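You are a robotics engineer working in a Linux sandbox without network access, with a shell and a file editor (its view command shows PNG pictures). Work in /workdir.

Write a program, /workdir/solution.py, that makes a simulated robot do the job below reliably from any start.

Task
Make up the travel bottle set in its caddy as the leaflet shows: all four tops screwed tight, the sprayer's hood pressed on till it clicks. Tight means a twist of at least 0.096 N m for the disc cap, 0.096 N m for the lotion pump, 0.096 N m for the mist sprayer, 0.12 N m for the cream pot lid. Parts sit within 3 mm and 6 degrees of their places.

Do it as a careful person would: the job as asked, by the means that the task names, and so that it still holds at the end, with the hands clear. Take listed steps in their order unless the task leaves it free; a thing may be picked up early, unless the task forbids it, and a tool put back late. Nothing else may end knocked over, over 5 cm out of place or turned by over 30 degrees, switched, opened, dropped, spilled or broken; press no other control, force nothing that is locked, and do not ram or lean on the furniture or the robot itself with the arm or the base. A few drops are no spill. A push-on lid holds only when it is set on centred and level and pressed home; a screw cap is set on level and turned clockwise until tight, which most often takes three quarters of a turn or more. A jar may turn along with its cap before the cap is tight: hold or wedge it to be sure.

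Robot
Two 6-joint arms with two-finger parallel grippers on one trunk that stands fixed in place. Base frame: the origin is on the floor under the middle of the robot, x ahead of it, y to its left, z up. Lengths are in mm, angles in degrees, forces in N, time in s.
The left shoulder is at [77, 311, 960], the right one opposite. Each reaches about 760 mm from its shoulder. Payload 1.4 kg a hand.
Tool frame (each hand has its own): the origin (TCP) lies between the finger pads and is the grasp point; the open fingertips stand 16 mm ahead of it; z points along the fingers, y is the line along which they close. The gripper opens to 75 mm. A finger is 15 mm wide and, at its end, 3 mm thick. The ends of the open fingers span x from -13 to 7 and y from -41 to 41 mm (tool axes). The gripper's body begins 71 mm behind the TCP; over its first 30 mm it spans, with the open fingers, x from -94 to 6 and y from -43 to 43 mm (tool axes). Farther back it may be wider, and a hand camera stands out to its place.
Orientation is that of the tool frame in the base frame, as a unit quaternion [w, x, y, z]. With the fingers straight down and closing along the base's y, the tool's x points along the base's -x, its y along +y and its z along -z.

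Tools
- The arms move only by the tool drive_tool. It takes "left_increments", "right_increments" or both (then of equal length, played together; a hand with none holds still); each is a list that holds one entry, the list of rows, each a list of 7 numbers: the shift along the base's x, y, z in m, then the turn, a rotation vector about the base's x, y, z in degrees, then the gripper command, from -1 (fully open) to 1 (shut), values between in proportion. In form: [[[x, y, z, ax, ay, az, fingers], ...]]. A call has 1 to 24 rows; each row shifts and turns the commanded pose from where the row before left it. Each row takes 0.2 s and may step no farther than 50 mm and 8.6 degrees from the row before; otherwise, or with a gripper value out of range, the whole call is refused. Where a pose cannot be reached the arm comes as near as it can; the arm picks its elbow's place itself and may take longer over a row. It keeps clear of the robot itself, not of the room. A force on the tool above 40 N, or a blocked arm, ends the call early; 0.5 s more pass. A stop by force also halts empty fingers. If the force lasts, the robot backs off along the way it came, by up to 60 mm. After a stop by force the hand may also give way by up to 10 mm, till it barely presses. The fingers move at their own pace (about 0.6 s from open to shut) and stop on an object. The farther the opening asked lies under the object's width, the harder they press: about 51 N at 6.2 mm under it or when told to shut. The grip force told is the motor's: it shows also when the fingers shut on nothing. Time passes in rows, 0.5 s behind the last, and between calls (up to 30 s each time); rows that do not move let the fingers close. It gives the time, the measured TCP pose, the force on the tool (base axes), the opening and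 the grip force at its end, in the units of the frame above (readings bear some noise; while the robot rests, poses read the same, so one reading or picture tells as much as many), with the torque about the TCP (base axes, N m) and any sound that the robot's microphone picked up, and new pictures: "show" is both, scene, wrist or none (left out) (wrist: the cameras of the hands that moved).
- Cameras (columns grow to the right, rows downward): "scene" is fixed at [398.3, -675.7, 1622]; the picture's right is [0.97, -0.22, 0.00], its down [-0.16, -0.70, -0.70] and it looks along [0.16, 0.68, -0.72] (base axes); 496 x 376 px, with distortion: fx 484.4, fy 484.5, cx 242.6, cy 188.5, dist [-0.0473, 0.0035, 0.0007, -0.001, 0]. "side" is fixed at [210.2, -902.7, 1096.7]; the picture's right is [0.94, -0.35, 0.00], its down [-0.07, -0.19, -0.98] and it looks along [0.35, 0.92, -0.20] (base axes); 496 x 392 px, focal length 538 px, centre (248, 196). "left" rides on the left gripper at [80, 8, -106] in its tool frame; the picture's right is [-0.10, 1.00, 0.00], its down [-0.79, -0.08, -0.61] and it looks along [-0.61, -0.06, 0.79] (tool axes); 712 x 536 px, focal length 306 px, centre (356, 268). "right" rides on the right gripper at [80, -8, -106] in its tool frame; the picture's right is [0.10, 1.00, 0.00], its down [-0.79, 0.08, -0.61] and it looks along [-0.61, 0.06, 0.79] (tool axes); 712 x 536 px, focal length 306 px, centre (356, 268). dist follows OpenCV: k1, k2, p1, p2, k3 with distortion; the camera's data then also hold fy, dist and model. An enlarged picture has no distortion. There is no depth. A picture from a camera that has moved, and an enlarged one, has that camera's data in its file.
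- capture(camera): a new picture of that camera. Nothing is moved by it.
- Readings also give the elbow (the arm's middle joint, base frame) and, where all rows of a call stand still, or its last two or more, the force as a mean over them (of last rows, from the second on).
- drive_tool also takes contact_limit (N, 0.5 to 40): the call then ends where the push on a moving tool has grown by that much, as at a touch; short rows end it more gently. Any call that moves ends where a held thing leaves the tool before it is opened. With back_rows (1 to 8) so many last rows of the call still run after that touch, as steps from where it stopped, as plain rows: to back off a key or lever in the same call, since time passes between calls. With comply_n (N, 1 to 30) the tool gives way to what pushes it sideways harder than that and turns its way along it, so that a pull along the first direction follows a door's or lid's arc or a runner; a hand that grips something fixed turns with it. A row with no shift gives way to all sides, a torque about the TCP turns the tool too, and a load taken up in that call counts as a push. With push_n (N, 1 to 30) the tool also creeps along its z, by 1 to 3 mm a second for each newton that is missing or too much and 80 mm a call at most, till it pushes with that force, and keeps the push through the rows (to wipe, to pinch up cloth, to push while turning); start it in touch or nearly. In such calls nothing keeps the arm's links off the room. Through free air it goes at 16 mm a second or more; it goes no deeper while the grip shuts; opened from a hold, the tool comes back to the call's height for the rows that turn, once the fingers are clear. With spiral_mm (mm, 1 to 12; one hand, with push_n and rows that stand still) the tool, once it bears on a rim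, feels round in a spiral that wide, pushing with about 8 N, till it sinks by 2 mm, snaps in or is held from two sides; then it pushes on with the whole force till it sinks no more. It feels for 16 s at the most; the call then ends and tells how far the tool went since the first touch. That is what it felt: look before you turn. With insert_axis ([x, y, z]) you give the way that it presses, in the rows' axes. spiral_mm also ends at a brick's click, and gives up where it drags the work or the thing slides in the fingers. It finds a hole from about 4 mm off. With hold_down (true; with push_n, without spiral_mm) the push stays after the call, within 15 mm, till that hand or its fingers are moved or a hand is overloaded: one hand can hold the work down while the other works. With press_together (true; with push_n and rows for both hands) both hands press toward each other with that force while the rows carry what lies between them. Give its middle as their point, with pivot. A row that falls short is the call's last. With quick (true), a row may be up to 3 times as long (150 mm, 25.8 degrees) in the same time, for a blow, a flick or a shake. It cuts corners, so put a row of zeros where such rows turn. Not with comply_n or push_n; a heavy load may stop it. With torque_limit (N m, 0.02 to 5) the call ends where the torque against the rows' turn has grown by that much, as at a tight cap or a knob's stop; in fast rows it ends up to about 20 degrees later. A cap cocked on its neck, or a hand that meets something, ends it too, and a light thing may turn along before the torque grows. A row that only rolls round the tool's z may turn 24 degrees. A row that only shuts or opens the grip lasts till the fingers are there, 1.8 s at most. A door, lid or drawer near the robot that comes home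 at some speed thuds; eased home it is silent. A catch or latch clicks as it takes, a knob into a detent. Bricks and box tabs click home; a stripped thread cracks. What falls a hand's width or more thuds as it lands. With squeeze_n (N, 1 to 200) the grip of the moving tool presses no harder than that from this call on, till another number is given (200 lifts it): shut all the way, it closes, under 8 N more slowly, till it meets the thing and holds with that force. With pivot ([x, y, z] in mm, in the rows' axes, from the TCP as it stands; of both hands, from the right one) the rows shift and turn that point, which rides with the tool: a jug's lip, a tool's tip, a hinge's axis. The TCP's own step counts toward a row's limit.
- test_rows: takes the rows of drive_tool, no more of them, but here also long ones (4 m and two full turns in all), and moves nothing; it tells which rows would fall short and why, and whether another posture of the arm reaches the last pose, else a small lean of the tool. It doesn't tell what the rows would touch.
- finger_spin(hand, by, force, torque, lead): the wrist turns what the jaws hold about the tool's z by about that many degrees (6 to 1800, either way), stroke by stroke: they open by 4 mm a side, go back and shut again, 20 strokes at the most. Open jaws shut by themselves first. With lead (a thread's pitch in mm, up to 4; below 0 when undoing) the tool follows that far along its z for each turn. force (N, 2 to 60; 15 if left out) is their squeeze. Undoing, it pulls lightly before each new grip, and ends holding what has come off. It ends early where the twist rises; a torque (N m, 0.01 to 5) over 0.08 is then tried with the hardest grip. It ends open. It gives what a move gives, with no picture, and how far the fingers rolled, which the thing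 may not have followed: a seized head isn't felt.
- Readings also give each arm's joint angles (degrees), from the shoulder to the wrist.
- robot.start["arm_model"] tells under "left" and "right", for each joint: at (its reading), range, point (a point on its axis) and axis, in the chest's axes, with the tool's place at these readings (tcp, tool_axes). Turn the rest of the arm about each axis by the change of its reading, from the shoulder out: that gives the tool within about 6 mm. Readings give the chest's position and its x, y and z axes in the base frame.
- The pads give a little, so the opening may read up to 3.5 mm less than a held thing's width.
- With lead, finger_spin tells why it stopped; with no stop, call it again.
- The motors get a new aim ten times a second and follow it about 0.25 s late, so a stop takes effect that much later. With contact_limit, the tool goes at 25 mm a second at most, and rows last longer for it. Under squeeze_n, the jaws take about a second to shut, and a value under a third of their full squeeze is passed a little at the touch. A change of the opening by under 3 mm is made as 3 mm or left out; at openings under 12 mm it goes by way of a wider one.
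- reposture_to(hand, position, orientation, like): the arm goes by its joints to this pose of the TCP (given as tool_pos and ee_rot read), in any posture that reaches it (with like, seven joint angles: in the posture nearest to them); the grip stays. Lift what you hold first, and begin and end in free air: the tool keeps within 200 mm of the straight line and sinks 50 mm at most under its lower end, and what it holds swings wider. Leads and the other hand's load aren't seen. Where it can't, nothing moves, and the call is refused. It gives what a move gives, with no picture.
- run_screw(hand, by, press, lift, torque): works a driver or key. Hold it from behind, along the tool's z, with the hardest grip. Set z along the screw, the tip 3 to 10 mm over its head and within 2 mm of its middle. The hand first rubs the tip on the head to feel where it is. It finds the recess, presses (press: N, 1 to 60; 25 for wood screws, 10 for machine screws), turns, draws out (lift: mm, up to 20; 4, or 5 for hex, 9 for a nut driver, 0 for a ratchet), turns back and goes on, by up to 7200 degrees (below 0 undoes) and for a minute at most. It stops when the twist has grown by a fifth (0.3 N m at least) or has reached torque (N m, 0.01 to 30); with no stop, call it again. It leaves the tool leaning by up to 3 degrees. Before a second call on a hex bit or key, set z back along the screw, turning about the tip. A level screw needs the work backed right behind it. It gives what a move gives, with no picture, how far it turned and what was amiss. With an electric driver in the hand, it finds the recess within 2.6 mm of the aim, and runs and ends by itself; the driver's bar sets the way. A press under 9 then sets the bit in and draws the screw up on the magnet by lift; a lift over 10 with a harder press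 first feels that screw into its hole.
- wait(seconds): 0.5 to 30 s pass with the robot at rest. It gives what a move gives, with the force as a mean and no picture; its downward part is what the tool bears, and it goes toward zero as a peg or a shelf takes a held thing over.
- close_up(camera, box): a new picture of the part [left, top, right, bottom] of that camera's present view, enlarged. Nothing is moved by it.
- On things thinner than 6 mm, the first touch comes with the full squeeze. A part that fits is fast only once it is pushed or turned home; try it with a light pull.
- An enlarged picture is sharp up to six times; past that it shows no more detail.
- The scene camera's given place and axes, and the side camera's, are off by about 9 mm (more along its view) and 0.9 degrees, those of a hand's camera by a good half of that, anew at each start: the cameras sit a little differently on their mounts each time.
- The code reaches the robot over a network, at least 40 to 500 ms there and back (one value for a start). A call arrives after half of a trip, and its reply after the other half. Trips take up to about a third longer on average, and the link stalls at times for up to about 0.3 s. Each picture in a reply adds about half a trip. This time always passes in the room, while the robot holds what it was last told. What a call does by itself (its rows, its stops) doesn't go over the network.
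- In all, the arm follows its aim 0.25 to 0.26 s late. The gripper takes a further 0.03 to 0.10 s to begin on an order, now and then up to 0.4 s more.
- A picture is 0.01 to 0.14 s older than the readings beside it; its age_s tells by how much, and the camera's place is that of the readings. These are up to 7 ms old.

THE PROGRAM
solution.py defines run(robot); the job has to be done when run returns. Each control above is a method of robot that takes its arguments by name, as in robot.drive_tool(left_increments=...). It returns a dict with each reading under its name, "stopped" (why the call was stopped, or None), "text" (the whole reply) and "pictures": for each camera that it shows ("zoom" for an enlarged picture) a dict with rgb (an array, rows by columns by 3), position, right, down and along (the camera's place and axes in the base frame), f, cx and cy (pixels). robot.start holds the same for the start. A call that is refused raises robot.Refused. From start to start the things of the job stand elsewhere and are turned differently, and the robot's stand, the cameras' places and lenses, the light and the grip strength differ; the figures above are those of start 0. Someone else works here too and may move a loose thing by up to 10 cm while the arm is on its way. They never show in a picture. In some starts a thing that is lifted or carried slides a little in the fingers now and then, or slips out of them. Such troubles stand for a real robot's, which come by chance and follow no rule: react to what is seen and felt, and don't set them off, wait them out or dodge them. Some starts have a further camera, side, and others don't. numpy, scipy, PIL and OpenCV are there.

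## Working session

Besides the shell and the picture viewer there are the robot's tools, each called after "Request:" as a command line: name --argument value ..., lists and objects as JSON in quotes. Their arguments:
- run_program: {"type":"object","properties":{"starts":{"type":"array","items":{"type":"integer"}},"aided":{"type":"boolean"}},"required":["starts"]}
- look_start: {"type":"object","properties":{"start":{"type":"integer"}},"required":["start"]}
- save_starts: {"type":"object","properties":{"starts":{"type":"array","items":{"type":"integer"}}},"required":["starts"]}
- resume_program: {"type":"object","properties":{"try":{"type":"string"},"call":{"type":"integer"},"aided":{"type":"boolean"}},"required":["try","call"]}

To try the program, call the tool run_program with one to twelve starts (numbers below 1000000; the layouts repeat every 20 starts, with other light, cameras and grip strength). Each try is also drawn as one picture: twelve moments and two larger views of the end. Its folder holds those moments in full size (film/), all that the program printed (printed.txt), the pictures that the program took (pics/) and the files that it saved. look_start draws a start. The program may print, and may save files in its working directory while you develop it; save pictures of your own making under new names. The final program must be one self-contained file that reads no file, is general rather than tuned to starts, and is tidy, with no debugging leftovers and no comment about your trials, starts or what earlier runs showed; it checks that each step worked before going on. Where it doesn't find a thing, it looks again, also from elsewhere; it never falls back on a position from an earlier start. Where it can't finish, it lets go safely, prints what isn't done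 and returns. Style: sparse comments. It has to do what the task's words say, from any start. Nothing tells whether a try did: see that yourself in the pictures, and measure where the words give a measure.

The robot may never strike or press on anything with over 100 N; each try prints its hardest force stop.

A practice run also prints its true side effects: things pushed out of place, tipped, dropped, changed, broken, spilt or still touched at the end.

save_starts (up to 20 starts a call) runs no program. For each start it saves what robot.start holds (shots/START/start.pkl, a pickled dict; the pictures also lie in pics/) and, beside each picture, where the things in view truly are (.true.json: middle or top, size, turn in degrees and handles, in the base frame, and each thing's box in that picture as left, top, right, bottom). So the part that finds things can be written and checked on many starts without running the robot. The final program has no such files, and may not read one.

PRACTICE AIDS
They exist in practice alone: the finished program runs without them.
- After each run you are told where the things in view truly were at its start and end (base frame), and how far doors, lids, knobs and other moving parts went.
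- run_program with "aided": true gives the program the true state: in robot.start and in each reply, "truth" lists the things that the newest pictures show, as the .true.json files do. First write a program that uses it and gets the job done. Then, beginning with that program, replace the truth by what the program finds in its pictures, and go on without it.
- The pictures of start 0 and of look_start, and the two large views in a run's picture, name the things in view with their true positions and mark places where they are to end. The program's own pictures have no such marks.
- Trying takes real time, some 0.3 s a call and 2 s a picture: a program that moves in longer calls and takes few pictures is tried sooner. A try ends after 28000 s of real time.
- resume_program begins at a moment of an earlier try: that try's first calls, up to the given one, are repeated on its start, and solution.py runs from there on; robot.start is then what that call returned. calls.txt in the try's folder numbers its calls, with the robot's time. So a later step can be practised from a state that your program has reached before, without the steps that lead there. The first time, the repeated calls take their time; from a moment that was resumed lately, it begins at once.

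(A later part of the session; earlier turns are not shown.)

```bash
cd /workdir; tools/build.sh tools/dev.py tools/full.py; cat src/a_geo.py src/b_models.py
```

```text
"""Makes up the travel bottle set: bottles and pot into the caddy, then the tops and the hood.

The hand cameras are fitted to the edges of the board and of the things on it. That places the
things, shows how a held thing sits in the fingers, and teaches each arm where it truly is.
Lengths are in mm and angles in degrees; poses are 4 x 4 matrices in the base frame.
"""
from functools import cache
from itertools import product, takewhile
from operator import itemgetter
from typing import NamedTuple

import cv2
import numpy as np
from scipy.linalg import block_diag
from scipy.spatial import ConvexHull
from scipy.spatial.transform import Rotation

UP = np.array([0.0, 0.0, 1.0])
first = itemgetter(0)


class Trouble(Exception):
    """A step that has not worked."""


# ---------------------------------------------------------------- poses

def rot(vector):
    return Rotation.from_rotvec(np.array(vector, float), degrees=True).as_matrix()


def rotvec(R):
    return Rotation.from_matrix(R).as_rotvec(degrees=True)


def pose(place=(0, 0, 0), R=None):
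    T = np.eye(4)
    T[:3, 3] = place
    if R is not None:
        T[:3, :3] = R
    return T


def upright(place, yaw=0.0):
    return pose(place, rot(UP * yaw))


def inv(T):
    return pose(-T[:3, :3].T @ T[:3, 3], T[:3, :3].T)


def apply(T, points):
    return np.asarray(points, float) @ T[:3, :3].T + T[:3, 3]


def nudged(T, d):
    """T shifted by d[:3] and turned about its own origin by d[3:]."""
    return pose(T[:3, 3] + d[:3], rot(d[3:]) @ T[:3, :3])


def gap(A, B):
    """The nudge that takes B to A."""
    return np.r_[A[:3, 3] - B[:3, 3], rotvec(A[:3, :3] @ B[:3, :3].T)]


def shifted(T, shift):
    return pose(T[:3, 3] + shift, T[:3, :3])


def turn_about(point, vector):
    R = rot(vector)
    return pose(point - R @ point, R)


def between(A, B, step=20.0, turn=5.0):
    """Even steps from A to B, without A."""
    d = gap(B, A)
    n = int(np.ceil(max(norm(d[:3]) / step, norm(d[3:]) / turn, 0.5)))
    return [nudged(A, d * (k + 1) / n) for k in range(n)]


def yaw_of(T):
    return np.degrees(np.arctan2(T[1, 0] - T[0, 1], T[0, 0] + T[1, 1]))


def heading_of(T):
    """Where a hand points, by the line along which it closes."""
    return np.degrees(np.arctan2(-T[0, 1], T[1, 1]))


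def lean_of(T):
    return np.degrees(np.arccos(np.clip(T[2, 2], -1, 1)))


def wrap(angle, period=360.0):
    return (angle + period / 2) % period - period / 2


def unit(v):
    return v / np.maximum(np.linalg.norm(v, axis=-1, keepdims=True), 1e-9)


def norm(v):
    return float(np.linalg.norm(v))


def grid(*axes):
    return np.stack(np.meshgrid(*axes, indexing='ij'), -1).reshape(-1, len(axes)).astype(float)


# ---------------------------------------------------------------- shapes

class Solid:
    """A convex lump with the name of its colour."""

    def __init__(self, corners, colour):
        self.corners = np.array(corners, float)
        hull = ConvexHull(self.corners)
        self.planes = hull.equations[np.unique(hull.equations.round(3), axis=0, return_index=True)[1]]
        self.faces, self.normals = self.corners[hull.simplices], hull.equations[:, :3]
        self.middle = self.corners.mean(0)
        self.radius = np.linalg.norm(self.corners - self.middle, axis=1).max()
        self.colour = colour

    def distance(self, points):
        return (points @ self.planes[:, :3].T + self.planes[:, 3]).max(-1)

    def skin(self, spacing):
        """Points spread over the surface, and their normals."""
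        a, b, c = self.faces.transpose(1, 0, 2)
        areas = np.cumsum(np.linalg.norm(np.cross(b - a, c - a), axis=1) / 2)
        k = np.arange(max(6, int(areas[-1] / spacing ** 2))) + 0.5
        face = np.searchsorted(areas, k / len(k) * areas[-1])
        s, t = np.sqrt(k * 0.7548777 % 1)[:, None], (k * 0.5698403 % 1)[:, None]
        return a[face] * (1 - s) + b[face] * s * (1 - t) + c[face] * s * t, self.normals[face]


class Shape:
    """Solids, and points on the edges that a camera can see of them.

    An edge point is: place, tangent, radius of its rounding (signed, for the side), the
    direction in which it faces, the least cosine with that direction, and a weight.
    """

    def __init__(self, step=2.5):
        self.step, self.solids, self.edges = step, [], np.zeros((0, 12))

    def points(self, P, T, radius=0.0, facing=(0, 0, 0), cosine=-1.0, weight=1.0):
        rows = np.zeros((len(P), 12))
        rows[:, :3], rows[:, 3:6], rows[:, 6] = P, unit(np.asarray(T, float)), radius
        rows[:, 7:10], rows[:, 10], rows[:, 11] = facing, cosine, weight
        self.edges = np.vstack([self.edges, rows])

    def line(self, a, b, step=None, **options):
        a, b = np.array(a, float), np.array(b, float)
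        n = max(2, int(norm(b - a) / (step or self.step)))
        self.points(a + np.outer((np.arange(n) + 0.5) / n, b - a), b - a, **options)

    def loop(self, corners, **options):
        for a, b in zip(corners, np.roll(corners, -1, axis=0)):
            self.line(a, b, **options)

    def circle(self, r, z):
        a = np.linspace(0, 2 * np.pi, max(16, int(4 * np.pi * r / self.step)), endpoint=False)
        out = np.c_[np.cos(a), np.sin(a), 0 * a]
        return r * out + z * UP, np.cross(UP, out), out

    def ring(self, r, z, **options):
        self.points(*self.circle(r, z)[:2], **options)

    def drum(self, r, z0, z1, colour, rounding=0.0, outline=True):
        """An upright cylinder; its upper rim may be rounded."""
        a = np.linspace(0, 2 * np.pi, 16, endpoint=False)
        levels = (r, z0), (r, z1 - rounding), (r - rounding, z1)
        self.solids.append(Solid([(q * np.cos(t), q * np.sin(t), z) for t in a for q, z in levels], colour))
        for side in (1, -1) if outline else ():
            self.line((0, 0, z0 + 0.5), (0, 0, z1 - max(rounding, 0.5)), step=self.step / 2, radius=side * r)
            if rounding:
                P, tangents, out = self.circle(r - rounding, z1 - rounding)
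                self.points(P, tangents, side * rounding, unit(out + UP), 0.7)

    def crease(self, r, z):
        """The near edge of a flat top."""
        P, tangents, out = self.circle(r, z)
        self.points(P, tangents, 0, unit(out + 0.3 * UP), 0.3, 0.5)

    def block(self, low, high, colour, rounding=0.0, outline=True):
        low, high = np.array(low, float), np.array(high, float)
        middle, half, axes = (low + high) / 2, (high - low) / 2 - rounding, np.eye(3)
        signs = grid((-1, 1), (-1, 1), (-1, 1))
        self.solids.append(Solid([middle + s * (half + rounding * e) for s in signs for e in axes], colour))
        for k in range(3) if outline else ():
            for i, j in grid((-1, 1), (-1, 1)):
                out = i * axes[k - 1] + j * axes[k - 2]
                a, b = middle + (out - axes[k]) * half, middle + (out + axes[k]) * half
                if rounding:
                    for side in (rounding, -rounding):
                        self.line(a, b, radius=side, facing=unit(out), cosine=0.7)
                else:
                    self.line(a, b)

    def label(self, middle, facing, half_width, half_height, colour):
        middle, facing = np.array(middle, float), np.array(facing, float)
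        side = np.cross(UP, facing) * half_width
        corners = np.array([middle + i * side + j * half_height * UP for i, j in ((-1, -1), (1, -1), (1, 1), (-1, 1))])
        self.loop(corners, facing=facing, cosine=0.25)
        self.solids.append(Solid(np.vstack([corners, corners - 0.1 * facing]), colour))

    def finish(self, spacing):
        """Spreads coloured spots over the outside."""
        skins = [s.skin(spacing) for s in self.solids]
        P, N = (np.vstack([skin[k] for skin in skins]) for k in (0, 1))
        colours = np.concatenate([[list(COLOURS).index(s.colour)] * len(skin[0]) for s, skin in zip(self.solids, skins)])
        outside = np.all([s.distance(P + 0.05 * N) > 0 for s in self.solids], axis=0)
        outside &= np.all([s.distance(P + 0.15 * N) > 0 for s in self.solids], axis=0)
        self.spots, self.normals, self.colours = P[outside], N[outside], colours[outside]
        self.corners = np.vstack([s.corners for s in self.solids])
        self.middle = (self.corners.min(0) + self.corners.max(0)) / 2
        return self


def hidden(eye, points, placed_solids, shrink=0.45):
    """Which of the points lie behind one of the solids, given as (pose, solid)."""
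    out = np.zeros(len(points), bool)
    rays = points - eye
    length2 = (rays ** 2).sum(1)
    for T, solid in placed_solids:
        to_middle = apply(T, solid.middle) - eye
        t = np.clip(rays @ to_middle / length2, 0, 1)
        miss2 = ((rays * t[:, None] - to_middle) ** 2).sum(1)
        near = np.flatnonzero((miss2 < (solid.radius - min(shrink, 0)) ** 2) & ~out)
        if len(near):
            normals = solid.planes[:, :3] @ T[:3, :3].T
            outside = normals @ (eye - T[:3, 3]) + solid.planes[:, 3] + shrink
            rate = rays[near] @ normals.T
            cross = -outside / np.where(np.abs(rate) < 1e-9, 1e-9, rate)
            enter = np.where(rate < 0, cross, 0).max(1)
            out[near] = np.maximum(enter, 0) < np.where(rate >= 0, cross, 1).min(1).clip(None, 1)
    return out


# ---------------------------------------------------------------- the things; each stands on its origin

# Against the board: log red/green, log blue/green, log brightness; spread of hue and of brightness.
COLOURS = {
    'grey': (0.0, 0.0, -0.05, 0.035, 0.18), 'table': (0.21, -0.35, 0.3, 0.05, 0.25),
    'wood': (0.32, -0.47, -0.3, 0.06, 0.4), 'green': (-0.42, -0.47, -0.2, 0.07, 0.4),
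    'orange': (0.5, -0.76, -0.1, 0.07, 0.4), 'blue': (-0.45, 0.31, -0.15, 0.06, 0.4),
    'pink': (0.42, 0.09, 0.0, 0.06, 0.4), 'sky': (-0.2, 0.14, 0.1, 0.04, 0.35),
    'white': (0.05, -0.1, 0.42, 0.04, 0.3), 'black': (0.0, -0.02, -1.15, 0.06, 0.3),
    'finger': (0.07, -0.13, -0.9, 0.07, 0.3),
}
WHITE = np.array([-0.04, -0.01, 4.5])  # the board's usual tones
BOARD = (150.0, 260.0, 8.0)
BLOCK_HEIGHT = 65.4
CADDY_FLOOR = 6.0
POCKETS = {'green': (96.0, 22.9, 33.8), 'orange': (32.0, 22.9, 33.8), 'blue': (-32.0, 22.9, 33.8),
           'pot': (-98.0, 26.9, 25.8)}
TUBE, TUBED = 60.0, ('pump', 'sprayer')


def square(x, y, half, z):
    return [(x + i * half, y + j * half, z) for i, j in ((-1, -1), (1, -1), (1, 1), (-1, 1))]


def board_shape():
    s = Shape(6.0)
    s.block((-BOARD[0], -BOARD[1], -BOARD[2]), (BOARD[0], BOARD[1], 0), 'grey', 3.85)
    return s.finish(25)


def block_shape():
    s = Shape(3.5)
    s.block((-19.9, -67.4, 0), (19.9, 67.4, BLOCK_HEIGHT), 'wood')
    return s.finish(10)


def caddy_shape():
    s = Shape(3.0)
    s.block((-40, -135, 0), (40, 135, CADDY_FLOOR), 'wood', 1.5)
    for name, (y, half, top) in POCKETS.items():
        s.loop(square(0, y, half, top))
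        s.loop(square(0, y, half - 3.2, top), weight=0.5)
        for low, high in zip(square(0, y, half, CADDY_FLOOR), square(0, y, half, top)):
            s.line(low, high)
        outer, inner = square(0, y, half, CADDY_FLOOR), square(0, y, half - 4, CADDY_FLOOR)
        for k in range(4):
            foot = np.array([outer[k - 1], outer[k], inner[k - 1], inner[k]])
            s.solids.append(Solid(np.vstack([foot, foot + (top - CADDY_FLOOR) * UP]), 'wood'))
        if name != 'pot':
            s.label((-half - 0.12, y, 19.2), (-1, 0, 0), 20, 6, name)
    return s.finish(9)


def flask_shape(colour, half, shoulder, neck, lip, bore, top, label):
    s = Shape()
    s.block((-half, -half, 0), (half, half, shoulder), colour, 4.3)
    s.drum(neck, shoulder + 1, top - 2, colour)
    s.drum(lip, shoulder, top, colour, outline=False)
    s.ring(lip, top, weight=0.5)
    s.ring(bore, top)
    for facing in np.array([(1, 0, 0), (-1, 0, 0), (0, 1, 0), (0, -1, 0)]):
        s.label(facing * (half + 0.12) + UP * label[0], facing, *label[1:], 'white')
    return s.finish(6)


def bottle_shape(colour):
    return flask_shape(colour, 17.1, 74.5, 8.9, 8.2, 6.4, 88.8, (51.8, 12.6, 9.2))


def pot_shape():
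    return flask_shape('pink', 21.05, 39.9, 17.2, 16.5, 15.0, 50.9, (28.7, 15.1, 7.6))


def cup_shape(colour, r, top, rounding):
    s = Shape()
    s.drum(r, 0, top, colour, rounding)
    s.ring(r, 0)
    return s


def lid_shape():
    s = cup_shape('white', 21.15, 16.4, 1.2)
    s.crease(20.1, 16.4)
    return s.finish(5)


def hood_shape():
    s = cup_shape('sky', 13.0, 23.5, 0)
    s.drum(13.0, 23.5, 25.4, 'sky', 1.6, outline=False)
    s.ring(11.5, 25.3, facing=UP, cosine=0.2)  # seen flatly, the glossy top looks like what is behind it
    s.crease(11.5, 25.3)
    return s.finish(3.5)


def disc_shape():
    s = cup_shape('black', 12.8, 15, 0)
    s.drum(12.3, 15, 24, 'black', 2.5)
    s.drum(9.5, 24, 24.4, 'green', outline=False)
    s.crease(9.5, 24.4)
    return s.finish(3.5)


def collar_shape():
    s = cup_shape('white', 13.05, 16.6, 1.4)
    for side in (1.6, -1.6):
        s.line((0, 0, -TUBE + 3), (0, 0, -1), radius=side)
        s.points(*s.circle(0, 1.2 - TUBE)[:2], 0.75 * side, -UP, 0.6, 2)
    return s


def pump_shape():
    s = collar_shape()
    s.drum(3.9, 16.6, 27.8, 'white')
    s.drum(8.47, 27.8, 36.2, 'orange', 1.4)
    s.ring(8.47, 27.8)
    s.block((-20, -3, 30), (-7, 3, 36), 'orange', 1.2)
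    return s.finish(3.0)


def sprayer_shape():
    s = collar_shape()
    s.drum(9.5, 16.6, 24.3, 'white', 2.0)
    s.drum(5.87, 24.3, 36.2, 'blue', 1.2)
    s.ring(5.87, 24.3)
    return s.finish(3.0)


# ---------------------------------------------------------------- the hand, in the tool's frame

@cache
def hand_solids(opening):
    """Fingers and body, as far as the hand's own camera sees them."""
    tip = [(x, y, 15.5) for x in (6.5, -7) for y in (-0.3, 2.2)]
    knee = [(x, y, -11) for x in (6.5, -31) for y in (0, 6.5)]
    root = [(x, y, z) for x, z in ((6.5, -54), (6.5, -63), (-72, -54), (-90, -63)) for y in (2.5, 25)]
    fingers = [Solid((np.array(part) + (0, opening / 2, 0)) * (1, side, 1), 'finger')
               for side in (1, -1) for part in (tip + knee, knee + root)]
    return fingers + [Solid(grid((-94, 7), (-47, 47), (-60, -100)), 'finger')]


@cache
def hand_points(opening, camera):
    """Points all over the hand, for keeping it clear of things."""
    fingers, body = hand_solids(opening)[:4], hand_solids(opening)[4]
    wrist = Solid(grid((-85, -5), (-40, 40), (-100, -200)), 'finger')
    eye = Solid(camera + grid((-12, 16), (-13, 13), (-16, 12)), 'finger')
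    stalk = Solid(np.vstack([camera + grid((-8, 8), (-10, 10), (-25, -8)), grid((-5,), (-10, 10), (-150, -115))]), 'finger')
    spacings = zip(fingers + [body, wrist, eye, stalk], (4, 8, 4, 8, 12, 25, 8, 15))
    return np.vstack([part for solid, spacing in spacings for part in (solid.skin(spacing)[0], solid.corners)])


def finger_shape(opening):
    s = Shape(2.0)
    lines = [((6, 2, 14), (6, 6.15, -9.4), 2), ((6.4, 7.4, -14.5), (6.4, 20.57, -46), 2),
             ((6, 0.3, 15.3), (6, 1.5, 15.3), 0.15), ((-10.05, -0.59, 13), (-49.1, 1.63, -30.75), 4)]
    for side in (1, -1):
        for a, b, step in lines if opening > 30 else lines[:3]:
            s.line(*(np.array([a, b]) + (0, opening * 0.5085, 0)) * (1, side, 1), step=step)
    return s
```

```bash
cd /workdir; cat src/c_vision.py
```

```text
# ---------------------------------------------------------------- pictures

class Picture:
    """A pinhole picture. Its camera's pose is kept apart, since that is what gets fitted."""

    def __init__(self, data):
        self.rgb, self.f, self.centre = data['rgb'], data['f'], np.array([data['cx'], data['cy']])
        if data.get('dist') is not None and np.any(data['dist']):
            K = np.array([[data['f'], 0, data['cx']], [0, data.get('fy', data['f']), data['cy']], [0, 0, 1]])
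            square_pixels = K.copy()
            square_pixels[1, 1] = self.f
            self.rgb = cv2.undistort(self.rgb, K, np.array(data['dist'], float), None, square_pixels)
        U, _, V = np.linalg.svd(np.c_[data['right'], data['down'], data['along']])
        self.given = pose(data['position'], U @ V)
        self.size = np.array(self.rgb.shape[1::-1])
        self.smooth = cv2.GaussianBlur(self.rgb.astype('f4'), (0, 0), 0.7)
        logs = np.log(cv2.GaussianBlur(self.smooth, (0, 0), 0.8) + 4)
        self.tones = np.dstack([logs[..., 0] - logs[..., 1], logs[..., 2] - logs[..., 1], logs.mean(2)])
        self.white, self.likeness, self.likeliest = None, None, None

    def project(self, camera, points):
        local = (points - camera[:3, 3]) @ camera[:3, :3]
        depth = np.maximum(local[..., 2:], 1.0)
        return self.centre + self.f * local[..., :2] / depth, local[..., 2]

    def inside(self, pixels, margin=0):
        return ((pixels > margin) & (pixels < self.size - 1 - margin)).all(-1)

    def index(self, pixels):
        whole = np.clip(pixels, 0, self.size - 1).astype(int)
        return whole[..., 1], whole[..., 0]

    def colours(self):
        """The log likelihood of each colour at each pixel, and that of the likeliest."""
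        if self.likeness is None:
            red, blue, bright = cv2.split(self.tones - self.white.astype('f4'))
            self.likeness, self.likeliest = np.empty((len(COLOURS), *red.shape), 'f2'), np.full_like(red, -99)
            for layer, (r, b, level, hue_spread, spread) in zip(self.likeness, COLOURS.values()):
                strength = np.clip((red * r + blue * b) / (r * r + b * b + 1e-6), 0.8, 1.35)
                d2 = ((red - strength * r) ** 2 + (blue - strength * b) ** 2) / hue_spread ** 2
                d2 += ((bright - level) / spread) ** 2
                layer[:] = likeness = -2.5 * np.log1p(d2 / 4) - 0.5 * float(np.log(hue_spread * spread / 0.01))
                self.likeliest = np.maximum(self.likeliest, likeness)
        return self.likeness, self.likeliest

    def edge_strength(self):
        """The picture's structure tensor, with strong and faint edges brought near each other."""
        gx, gy = (cv2.Sobel(self.smooth, -1, *order, scale=0.125) for order in ((1, 0), (0, 1)))
        tensor = np.dstack([(gx * gx).sum(2), (gx * gy).sum(2), (gy * gy).sum(2)])
        return cv2.GaussianBlur(tensor / (tensor[..., :1] + tensor[..., 2:] + 60), (0, 0), 1.0)

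    def nearest_edges(self, camera, points, tangents, reach):
        """For each point: the likeliest edge across it, the direction across, and how far to trust it."""
        pixels = self.project(camera, points)[0]
        along = unit(self.project(camera, points + 0.1 * tangents)[0] - pixels)
        across = np.c_[-along[:, 1], along[:, 0]]
        s = np.arange(-reach - 1.5, reach + 1.51, 0.5)
        profile = 0
        for shift in (-1.5, 0, 1.5):
            q = (pixels[:, None] + s[None, :, None] * across[:, None] + shift * along[:, None] - 0.5).astype('f4')
            profile = profile + cv2.remap(self.smooth, q[..., 0], q[..., 1], cv2.INTER_LINEAR,
                                          borderMode=cv2.BORDER_REPLICATE) / 3
        slope, s = np.linalg.norm(profile[:, 2:] - profile[:, :-2], axis=2), s[1:-1]
        middle = slope[:, 1:-1]
        peaks = (middle > slope[:, :-2]) & (middle >= slope[:, 2:]) & (middle > 3)
        merit = np.where(peaks, middle / (middle + 15) * np.exp(-(s[1:-1] / reach) ** 2), 0)
        rows, best = np.arange(len(points)), merit.argmax(1) + 1
        a, b, c = (slope[rows, best + k] for k in (-1, 0, 1))
        found = merit.max(1) > 0
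        offset = np.where(found, s[best] + 0.25 * (a - c) / np.minimum(a - 2 * b + c, -1e-6), 0)
        return pixels + offset[:, None] * across, across, np.where(found, b / (b + 10), 0)


def outline(eye, shape, T):
    """The shape's edge points as seen from the eye: places, tangents and weights."""
    E, R = shape.edges, T[:3, :3]
    P, tangents, facing, radius = apply(T, E[:, :3]), E[:, 3:6] @ R.T, E[:, 7:10] @ R.T, E[:, 6]
    view = eye - P
    square_on = view - (view * tangents).sum(1)[:, None] * tangents
    k = np.minimum(np.abs(radius) / np.maximum(np.linalg.norm(square_on, axis=1), 1e-6), 1)[:, None]
    out = np.sign(radius)[:, None] * unit(np.cross(tangents, square_on)) * np.sqrt(1 - k ** 2) + unit(square_on) * k
    seen = np.where(radius != 0, (out * facing).sum(1), (unit(view) * facing).sum(1)) >= E[:, 10]
    return (P + np.abs(radius)[:, None] * out)[seen], tangents[seen], E[seen, 11]


def seek(score, spread, rounds=9, tries=400, seed=0):
    """The nudge with the best score, by a shrinking cloud of random ones, and that score."""
    rng, spread = np.random.default_rng(seed), np.array(spread, float)
    mean, root, best = np.zeros(len(spread)), np.diag(spread), np.zeros(len(spread))
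    for _ in range(rounds):
        cloud = np.vstack([best, mean, mean + rng.standard_normal((tries, len(root))) @ root])
        scores = score(cloud)
        elite = cloud[np.argsort(-scores)[:tries // 12]]
        best, mean = elite[0], elite.mean(0)
        root = np.vstack([(elite - mean) * 1.15 / np.sqrt(len(elite)), np.diag(spread) * 0.01])
    return best, scores.max()


def scatter(points, origin, nudges):
    """The points under each of the nudges about the origin."""
    return (points - origin) @ rot(nudges[:, 3:]).transpose(0, 2, 1) + (origin + nudges[:, :3])[:, None]


# ---------------------------------------------------------------- the scene

# How far a thing may shift and turn, in the axes of what it rides on.
FIXED = (0.01,) * 6
STANDING = (2, 2, 0.02, 0.02, 0.02, 3)
SEATED = (0.6, 0.6, 0.1, 0.1, 0.1, 2)
THREADED = (0.2, 0.2, 1, 0.1, 0.1, 5)
PERCHED = (0.4, 0.4, 1.5, 1, 1, 1)
GRIPPED = (0.4, 0.15, 0.4, 0.2, 0.5, 0.2)
SHIFTED = (1.5, 0.3, 3, 0.3, 0.7, 0.3)
SLIPPED = (1.5, 0.4, 5, 1, 6, 1)


class Thing:
    """A rigid thing. It rides on its parent, a thing or an arm, give or take its slack.

    Its depth is how far it is sunk into its parent. The last picture showed as many of its edge
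    points as its support says, and its match is the share of them that lay on an edge.
    """

    def __init__(self, name, shape, period=0):
        self.name, self.shape, self.period = name, shape, period
        self.local, self.parent, self.slack, self.rest = None, None, STANDING, None
        self.match, self.support, self.depth, self.done = 0.0, 0, 0.0, False

    @property
    def T(self):
        return self.parent.T @ self.local if self.parent else self.local

    @property
    def place(self):
        return self.T[:3, 3]

    def put(self, T, parent=None, slack=STANDING, depth=0.0):
        self.parent, self.slack, self.rest, self.depth = parent, slack, None, depth
        self.move(T)

    def seat(self, parent, local, slack):
        """Puts it where it has to be on its parent; each fit begins from there."""
        self.parent, self.slack, self.rest, self.local = parent, slack, local, local

    def lose(self):
        self.local, self.parent, self.rest, self.done = None, None, None, False

    @property
    def known(self):
        return all(t.local is not None for t in self.line() if isinstance(t, Thing))

    def move(self, T):
        self.local = inv(self.parent.T) @ T if self.parent else T

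    def stray(self, point=(0, 0, 0)):
        """The nudge, at a point of the thing, that has taken it from where it has to be."""
        return np.zeros(6) if self.rest is None else gap(self.T @ pose(point), self.parent.T @ self.rest @ pose(point))

    def freedom(self):
        """Its slack, as one nudge in each row. In a hand it shifts ahead, across and up, and turns about the pads."""
        axes = self.parent.T[:3, :3].T if self.parent else np.eye(3)
        rows = np.kron(np.eye(2), axes)
        if isinstance(self.parent, Arm):
            axes = np.array([np.cross(axes[1], self.T[:3, 2]), axes[1], self.T[:3, 2]])
            rows = np.kron(np.eye(2), axes)
            rows[3:, :3] = np.radians(np.cross(axes, self.place - self.parent.T[:3, 3]))
        return np.array(self.slack)[:, None] * rows

    def line(self):
        """This thing and all that it rides on."""
        if isinstance(self.parent, Thing):
            return [self] + self.parent.line()
        return [self, self.parent] if self.parent else [self]

    def solids(self):
        T = self.T
        return [(T, solid) for solid in self.shape.solids]


class Eye:
    """A camera that stands still."""

    def __init__(self, name, T, shift, turn):
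        self.name, self.T, self.spread = name, T, np.diag(np.square([shift] * 3 + [turn] * 3, dtype=float))
        self.white, self.masks = WHITE, []

    @property
    def camera(self):
        return self.T

    def covariance(self):
        return self.spread

    def learn(self, expected, covariance):
        self.spread = covariance + np.diag(np.square([0.3] * 3 + [0.03] * 3))

    def solids(self):
        return self.masks


def rim(out, step=12):
    """Points round the board, so far outside its edge."""
    x, y = BOARD[0] + out, BOARD[1] + out
    along_x, along_y = np.arange(-BOARD[0] + 20, BOARD[0] - 19, step), np.arange(-BOARD[1] + 20, BOARD[1] - 19, step)
    z = (-BOARD[2] if out > 0 else 0,)
    return np.vstack([grid((-x, x), along_y, z), grid(along_x, (-y, y), z)])


class View:
    """A picture by an eye (an arm or a still camera) of the things known so far."""

    def __init__(self, eye, picture, things):
        self.eye, self.picture, self.all = eye, picture, things
        self.tensor, self.picture.white = None, eye.white

    def freeze(self):
        """Keeps the view usable after its arm has moved on."""
        eye = Eye(self.eye.name, self.eye.camera, 1, 0.2)
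        eye.white, eye.masks = self.eye.white, self.eye.solids() + (self.eye.held.solids() if self.eye.held else [])
        self.eye, self.all = eye, [t for t in self.all if not isinstance(t.parent, Arm)]
        return self

    @property
    def things(self):
        return [t for t in self.all if t.known]

    def edges(self, things):
        """The edge points of the things that nothing hides, and whose they are."""
        eye = self.eye.camera[:3, 3]
        parts = [outline(eye, t.shape, t.T) for t in things]
        P, tangents, weights = (np.concatenate([part[k] for part in parts]) for k in range(3))
        owner = np.repeat(np.arange(len(things)), [len(part[0]) for part in parts])
        pixels, depth = self.picture.project(self.eye.camera, P)
        keep = np.flatnonzero(self.picture.inside(pixels, 4) & (depth > 30))
        keep = keep[~hidden(eye, P[keep], self.eye.solids(), -1.2)]
        keep = keep[~hidden(eye, P[keep], [s for t in self.things for s in t.solids()])]
        if len(self.things) < len(self.all) and things[0] is self.all[0]:
            keep = keep[(owner[keep] > 0) | self.bare(P[keep])]
        return P[keep], tangents[keep], weights[keep], owner[keep]

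    def bare(self, points):
        """Whether the board shows just inside these points of its edge; things not yet found may hide it."""
        T, bare = self.all[0].T, True
        for margin in (8, 14):
            inner = np.clip(apply(inv(T), points), np.r_[margin - np.array(BOARD[:2]), 0], np.r_[np.array(BOARD[:2]) - margin, 0])
            tones = self.picture.tones[self.picture.index(self.picture.project(self.eye.camera, apply(T, inner))[0])]
            bare &= np.abs(tones[:, :2] - self.picture.white[:2]).sum(1) < 0.3
        return bare

    def paint(self, without=()):
        """The colour (-1: unknown) and the depth that each pixel should have."""
        camera, picture = self.eye.camera, self.picture
        colour = np.full(picture.size[::-1], -1, 'i4')
        depth = np.full(picture.size[::-1], 1e4, 'f4')
        board = self.all[0]
        table = Solid(grid((-BOARD[0] - 35, BOARD[0] + 35), (-BOARD[1] - 35, BOARD[1] + 35), (-9, -8)), 'table')
        solids = [s for t in self.things[1:] if not any(w in t.line() for w in without) for s in t.solids()]
        solids += self.eye.solids()
        ranges = [1e4 if s.radius > 100 else norm(apply(T, s.middle) - camera[:3, 3]) for T, s in solids]
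        order = [(1e4, (board.T, table)), (1e4, board.solids()[0])] + sorted(zip(ranges, solids), key=lambda r: -r[0])
        for far, (T, solid) in order:
            P = apply(T, solid.corners)
            if (picture.project(camera, P)[1] < 20).any():
                P = np.vstack([(P[:, None] * t + P[None] * (1 - t)).reshape(-1, 3) for t in np.linspace(0, 0.5, 10)])
            pixels, z = picture.project(camera, P)
            if (z >= 20).sum() > 3:
                hull = cv2.convexHull(pixels[z >= 20].astype('i4'))
                cv2.fillConvexPoly(colour, hull, list(COLOURS).index(solid.colour))
                cv2.fillConvexPoly(depth, hull, 0.0 if solid.colour == 'finger' else far)
        return colour, depth

    def balance(self):
        """Takes the board's grey as the white point, where enough of it shows."""
        tones = self.picture.tones[self.paint()[0] == 0]
        tones = tones[np.abs(tones[:, :2] - self.eye.white[:2]).sum(1) < 0.3]
        if len(tones) > 1500:
            self.eye.white = np.median(tones, 0)
        self.picture.white, self.picture.likeness = self.eye.white, None

    def evidence(self, thing, most=400):
        """A function that rates poses (places, turns) of the thing by how well they explain the colours.

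        It gives the sum over the spots in view, and the sum that a perfect match would give.
        """
        camera, picture, shape = self.eye.camera, self.picture, thing.shape
        colour, depth = self.paint([thing])
        likeness, likeliest = picture.colours()
        ground = np.take_along_axis(likeness, np.maximum(colour, 0)[None], 0)[0].astype('f4')
        ground = np.where(colour < 0, np.maximum(likeliest - 1.5, -4), np.maximum(ground, -4.5))
        ground = np.maximum(ground, likeness[list(COLOURS).index('grey')].astype('f4') - 1)
        every = 1 + len(shape.spots) // most
        spots, normals, colours = shape.spots[::every], shape.normals[::every], shape.colours[::every]
        worth = np.where(colours == list(COLOURS).index('white'), 0.3, 1.0)

        def rate(places, turns):
            sums = []
            for k in range(0, len(places), 200):
                R = turns[k:k + 200].transpose(0, 2, 1)
                P = spots @ R + places[k:k + 200, None]
                pixels, z = picture.project(camera, P)
                rays = camera[:3, 3] - P
                far = np.linalg.norm(rays, axis=2)
                v, u = picture.index(pixels)
                area = np.maximum((normals @ R * rays).sum(2) / far, 0) * worth
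                area *= picture.inside(pixels) & (z > 30) & (far < depth[v, u] + 10)
                gain = np.clip((likeness[colours, v, u] - ground[v, u]) / 2.5, -1, 1)
                sums.append(np.c_[(area * gain).sum(1), area.sum(1)])
            return np.vstack(sums).T / (worth.sum() / 4)
        return rate

    def share(self, thing):
        """How much of the thing is in view where it is taken to be, and how well that part matches in colour."""
        gain, most = self.evidence(thing)(thing.place[None], thing.T[None, :3, :3])[:, 0]
        return most, gain / max(most, 1e-3)

    def edge_merit(self, points, tangents, origin):
        """A function that rates nudges of the points by the edges under them."""
        camera, picture = self.eye.camera, self.picture
        if self.tensor is None:
            self.tensor = picture.edge_strength()
        along = unit(picture.project(camera, points + tangents)[0] - picture.project(camera, points)[0])
        a, b = -along[:, 1], along[:, 0]
        pattern = np.c_[a * a - b * b / 2, 3 * a * b, b * b - a * a / 2]

        def rate(nudges):
            v, u = picture.index(picture.project(camera, scatter(points, origin, nudges))[0])
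            return (self.tensor[v, u] * pattern).sum(2).mean(1)
        return rate

    def aim(self, goes=1):
        """Moves the eye, within its doubt, to where colours and edges suit the scene best."""
        eye, picture, board = self.eye, self.picture, self.all[0]
        still = [t for t in self.things if eye not in t.line()]
        P, colours = [apply(board.T, rim(out)) for out in (-20, -5, 5, 20)], [0, 0, 1, 1]
        colours = [np.full(len(points), colour) for points, colour in zip(P, colours)]
        P += [apply(t.T, t.shape.spots[::3]) for t in still[1:]]
        P, colours = np.vstack(P), np.concatenate(colours + [t.shape.colours[::3] for t in still[1:]])
        shown = ~hidden(eye.camera[:3, 3], P, [s for t in self.things[1:] for s in t.solids()])
        P, colours = P[shown], colours[shown]
        suits = np.subtract(*picture.colours())
        for layer in suits:
            layer[:] = np.clip(layer / 2.5, -1, 0) + 0.5
        suits[1] -= 2 * np.clip(suits[0] - suits[1], 0, 1)  # things may hide the board, but no grey lies beside it
        suits[:, self.paint()[1] == 0] = 0
        points, tangents, _, _ = self.edges(still)
        every = 1 + len(points) // 400
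        edges = self.edge_merit(points[::every], tangents[::every], eye.T[:3, 3]) if len(points) > 20 else None
        root = np.linalg.cholesky(eye.covariance()).T

        def score(draws):
            pixels, z = picture.project(eye.camera, scatter(P, eye.T[:3, 3], -draws @ root))
            colour = (suits[(colours, *picture.index(pixels))] * (picture.inside(pixels) & (z > 30))).mean(1)
            return 2 * colour + (edges(-draws @ root) if edges else 0) - 0.003 * (draws ** 2).sum(1)
        d = -max((seek(score, [1.3] * 6, 14, 700, seed) for seed in range(goes)), key=lambda found: found[1])[0] @ root
        eye.T = inv(shifted(turn_about(eye.T[:3, 3], d[3:]), d[:3])) @ eye.T

    def best_near(self, thing, T, reach):
        """The pose near T, within so many times the thing's slack, that colours and edges suit best: (score, pose)."""
        thing.move(T)
        root, origin = reach * thing.freedom(), T[:3, 3]
        P, tangents, _, _ = self.edges([t for t in self.things if thing in t.line()])
        if len(P) < 12:
            return -9, T
        every = 1 + len(P) // 300
        colours, edges = self.evidence(thing), self.edge_merit(P[::every], tangents[::every], origin)

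        def score(draws):
            nudges = draws @ root
            gain = colours(origin + nudges[:, :3], rot(nudges[:, 3:]) @ T[:3, :3])[0]
            return gain + edges(nudges) - 0.01 * (draws ** 2).sum(1)
        draw, merit = seek(score, np.ones(6))
        return merit, nudged(T, draw @ root)

    def snap(self, thing, reach=2.0):
        """Moves the thing to where it suits best. A square one that stands free may be turned any way."""
        T, yaws = thing.T, (0, 22, 45, -22) if thing.period == 90 and thing.parent is None else (0,)
        thing.move(max((self.best_near(thing, T @ upright((0, 0, 0), yaw), reach) for yaw in yaws), key=first)[1])

    def fit(self, expected, loose, reaches=(5, 3.5, 2.5, 2, 1.5)):
        """Fits the eye, expected at the given pose, and all things to the edges; gives the eye's covariance.

        Things that were left alone keep closer to their last places than the loose ones.
        """
        things, eye, picture = self.things, self.eye, self.picture
        nodes = [eye] + things
        rides = np.array([[node in t.line() for node in nodes] for t in things], float)
        rides[:, 0] -= 1
        roots = [t.freedom() * (1 if t in loose or t.rest is not None else 0.25) for t in things]
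        prior = block_diag(*map(np.linalg.inv, [eye.covariance()] + [root.T @ root for root in roots]))
        total = np.concatenate([gap(eye.T, expected)] + [t.stray() for t in things])
        for thing in things:
            thing.support, thing.match = 0, 0.0
        for reach in reaches:
            P, tangents, weights, owner = self.edges(things)
            if not len(P):
                return eye.covariance()
            camera, origins = eye.camera, np.array([node.T[:3, 3] for node in nodes])
            pixels, depth = picture.project(camera, P)
            target, across, trust = picture.nearest_edges(camera, P, tangents, reach)
            depthwise = -(across * (pixels - picture.centre)).sum(1) / picture.f
            slope = (np.c_[across, depthwise] * (picture.f / depth)[:, None]) @ camera[:3, :3].T
            lever = np.radians(np.cross(P[:, None] - origins, slope[:, None]))
            J = (np.concatenate([slope[:, None] + 0 * lever, lever], 2) * rides[owner][:, :, None]).reshape(len(P), -1)
            miss, step = ((pixels - target) * across).sum(1), np.zeros(len(prior))
            trust *= weights / (0.6 + (0.25 * picture.f / depth) ** 2) * (1.5 / reach) ** 2
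            for _ in range(4):
                w = trust / (1 + ((miss + J @ step) * 3.5 / reach) ** 2)
                H = prior + J.T @ (J * w[:, None])
                step = -np.linalg.solve(H, J.T @ (w * miss) + prior @ total)
            total += step
            poses = [nudged(t.T, step[6 * k + 6:6 * k + 12]) for k, t in enumerate(things)]
            for thing, local in zip(things, [inv(t.parent.T) @ T if t.parent else T for t, T in zip(things, poses)]):
                thing.local = local
            eye.T = nudged(eye.T, step[:6])
        close = (np.abs(miss + J @ step) < 0.65 * reach) & (trust > 0)
        for k, thing in enumerate(things):
            thing.support = int((owner == k).sum())
            thing.match = close[owner == k].sum() / max(thing.support, 1)
        return np.linalg.inv(H)[:6, :6]

    def match(self):
        """How well the last fit suited all that the eye does not carry."""
        still = [t for t in self.things if self.eye not in t.line()]
        return (sum(t.match * t.support for t in still) + 14) / (sum(t.support for t in still) + 20)

    def state(self):
        return self.eye.T, [(t.local, t.match, t.support) for t in self.all]

    def restore(self, state):
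        self.eye.T = state[0]
        for thing, was in zip(self.all, state[1]):
            thing.local, thing.match, thing.support = was
```

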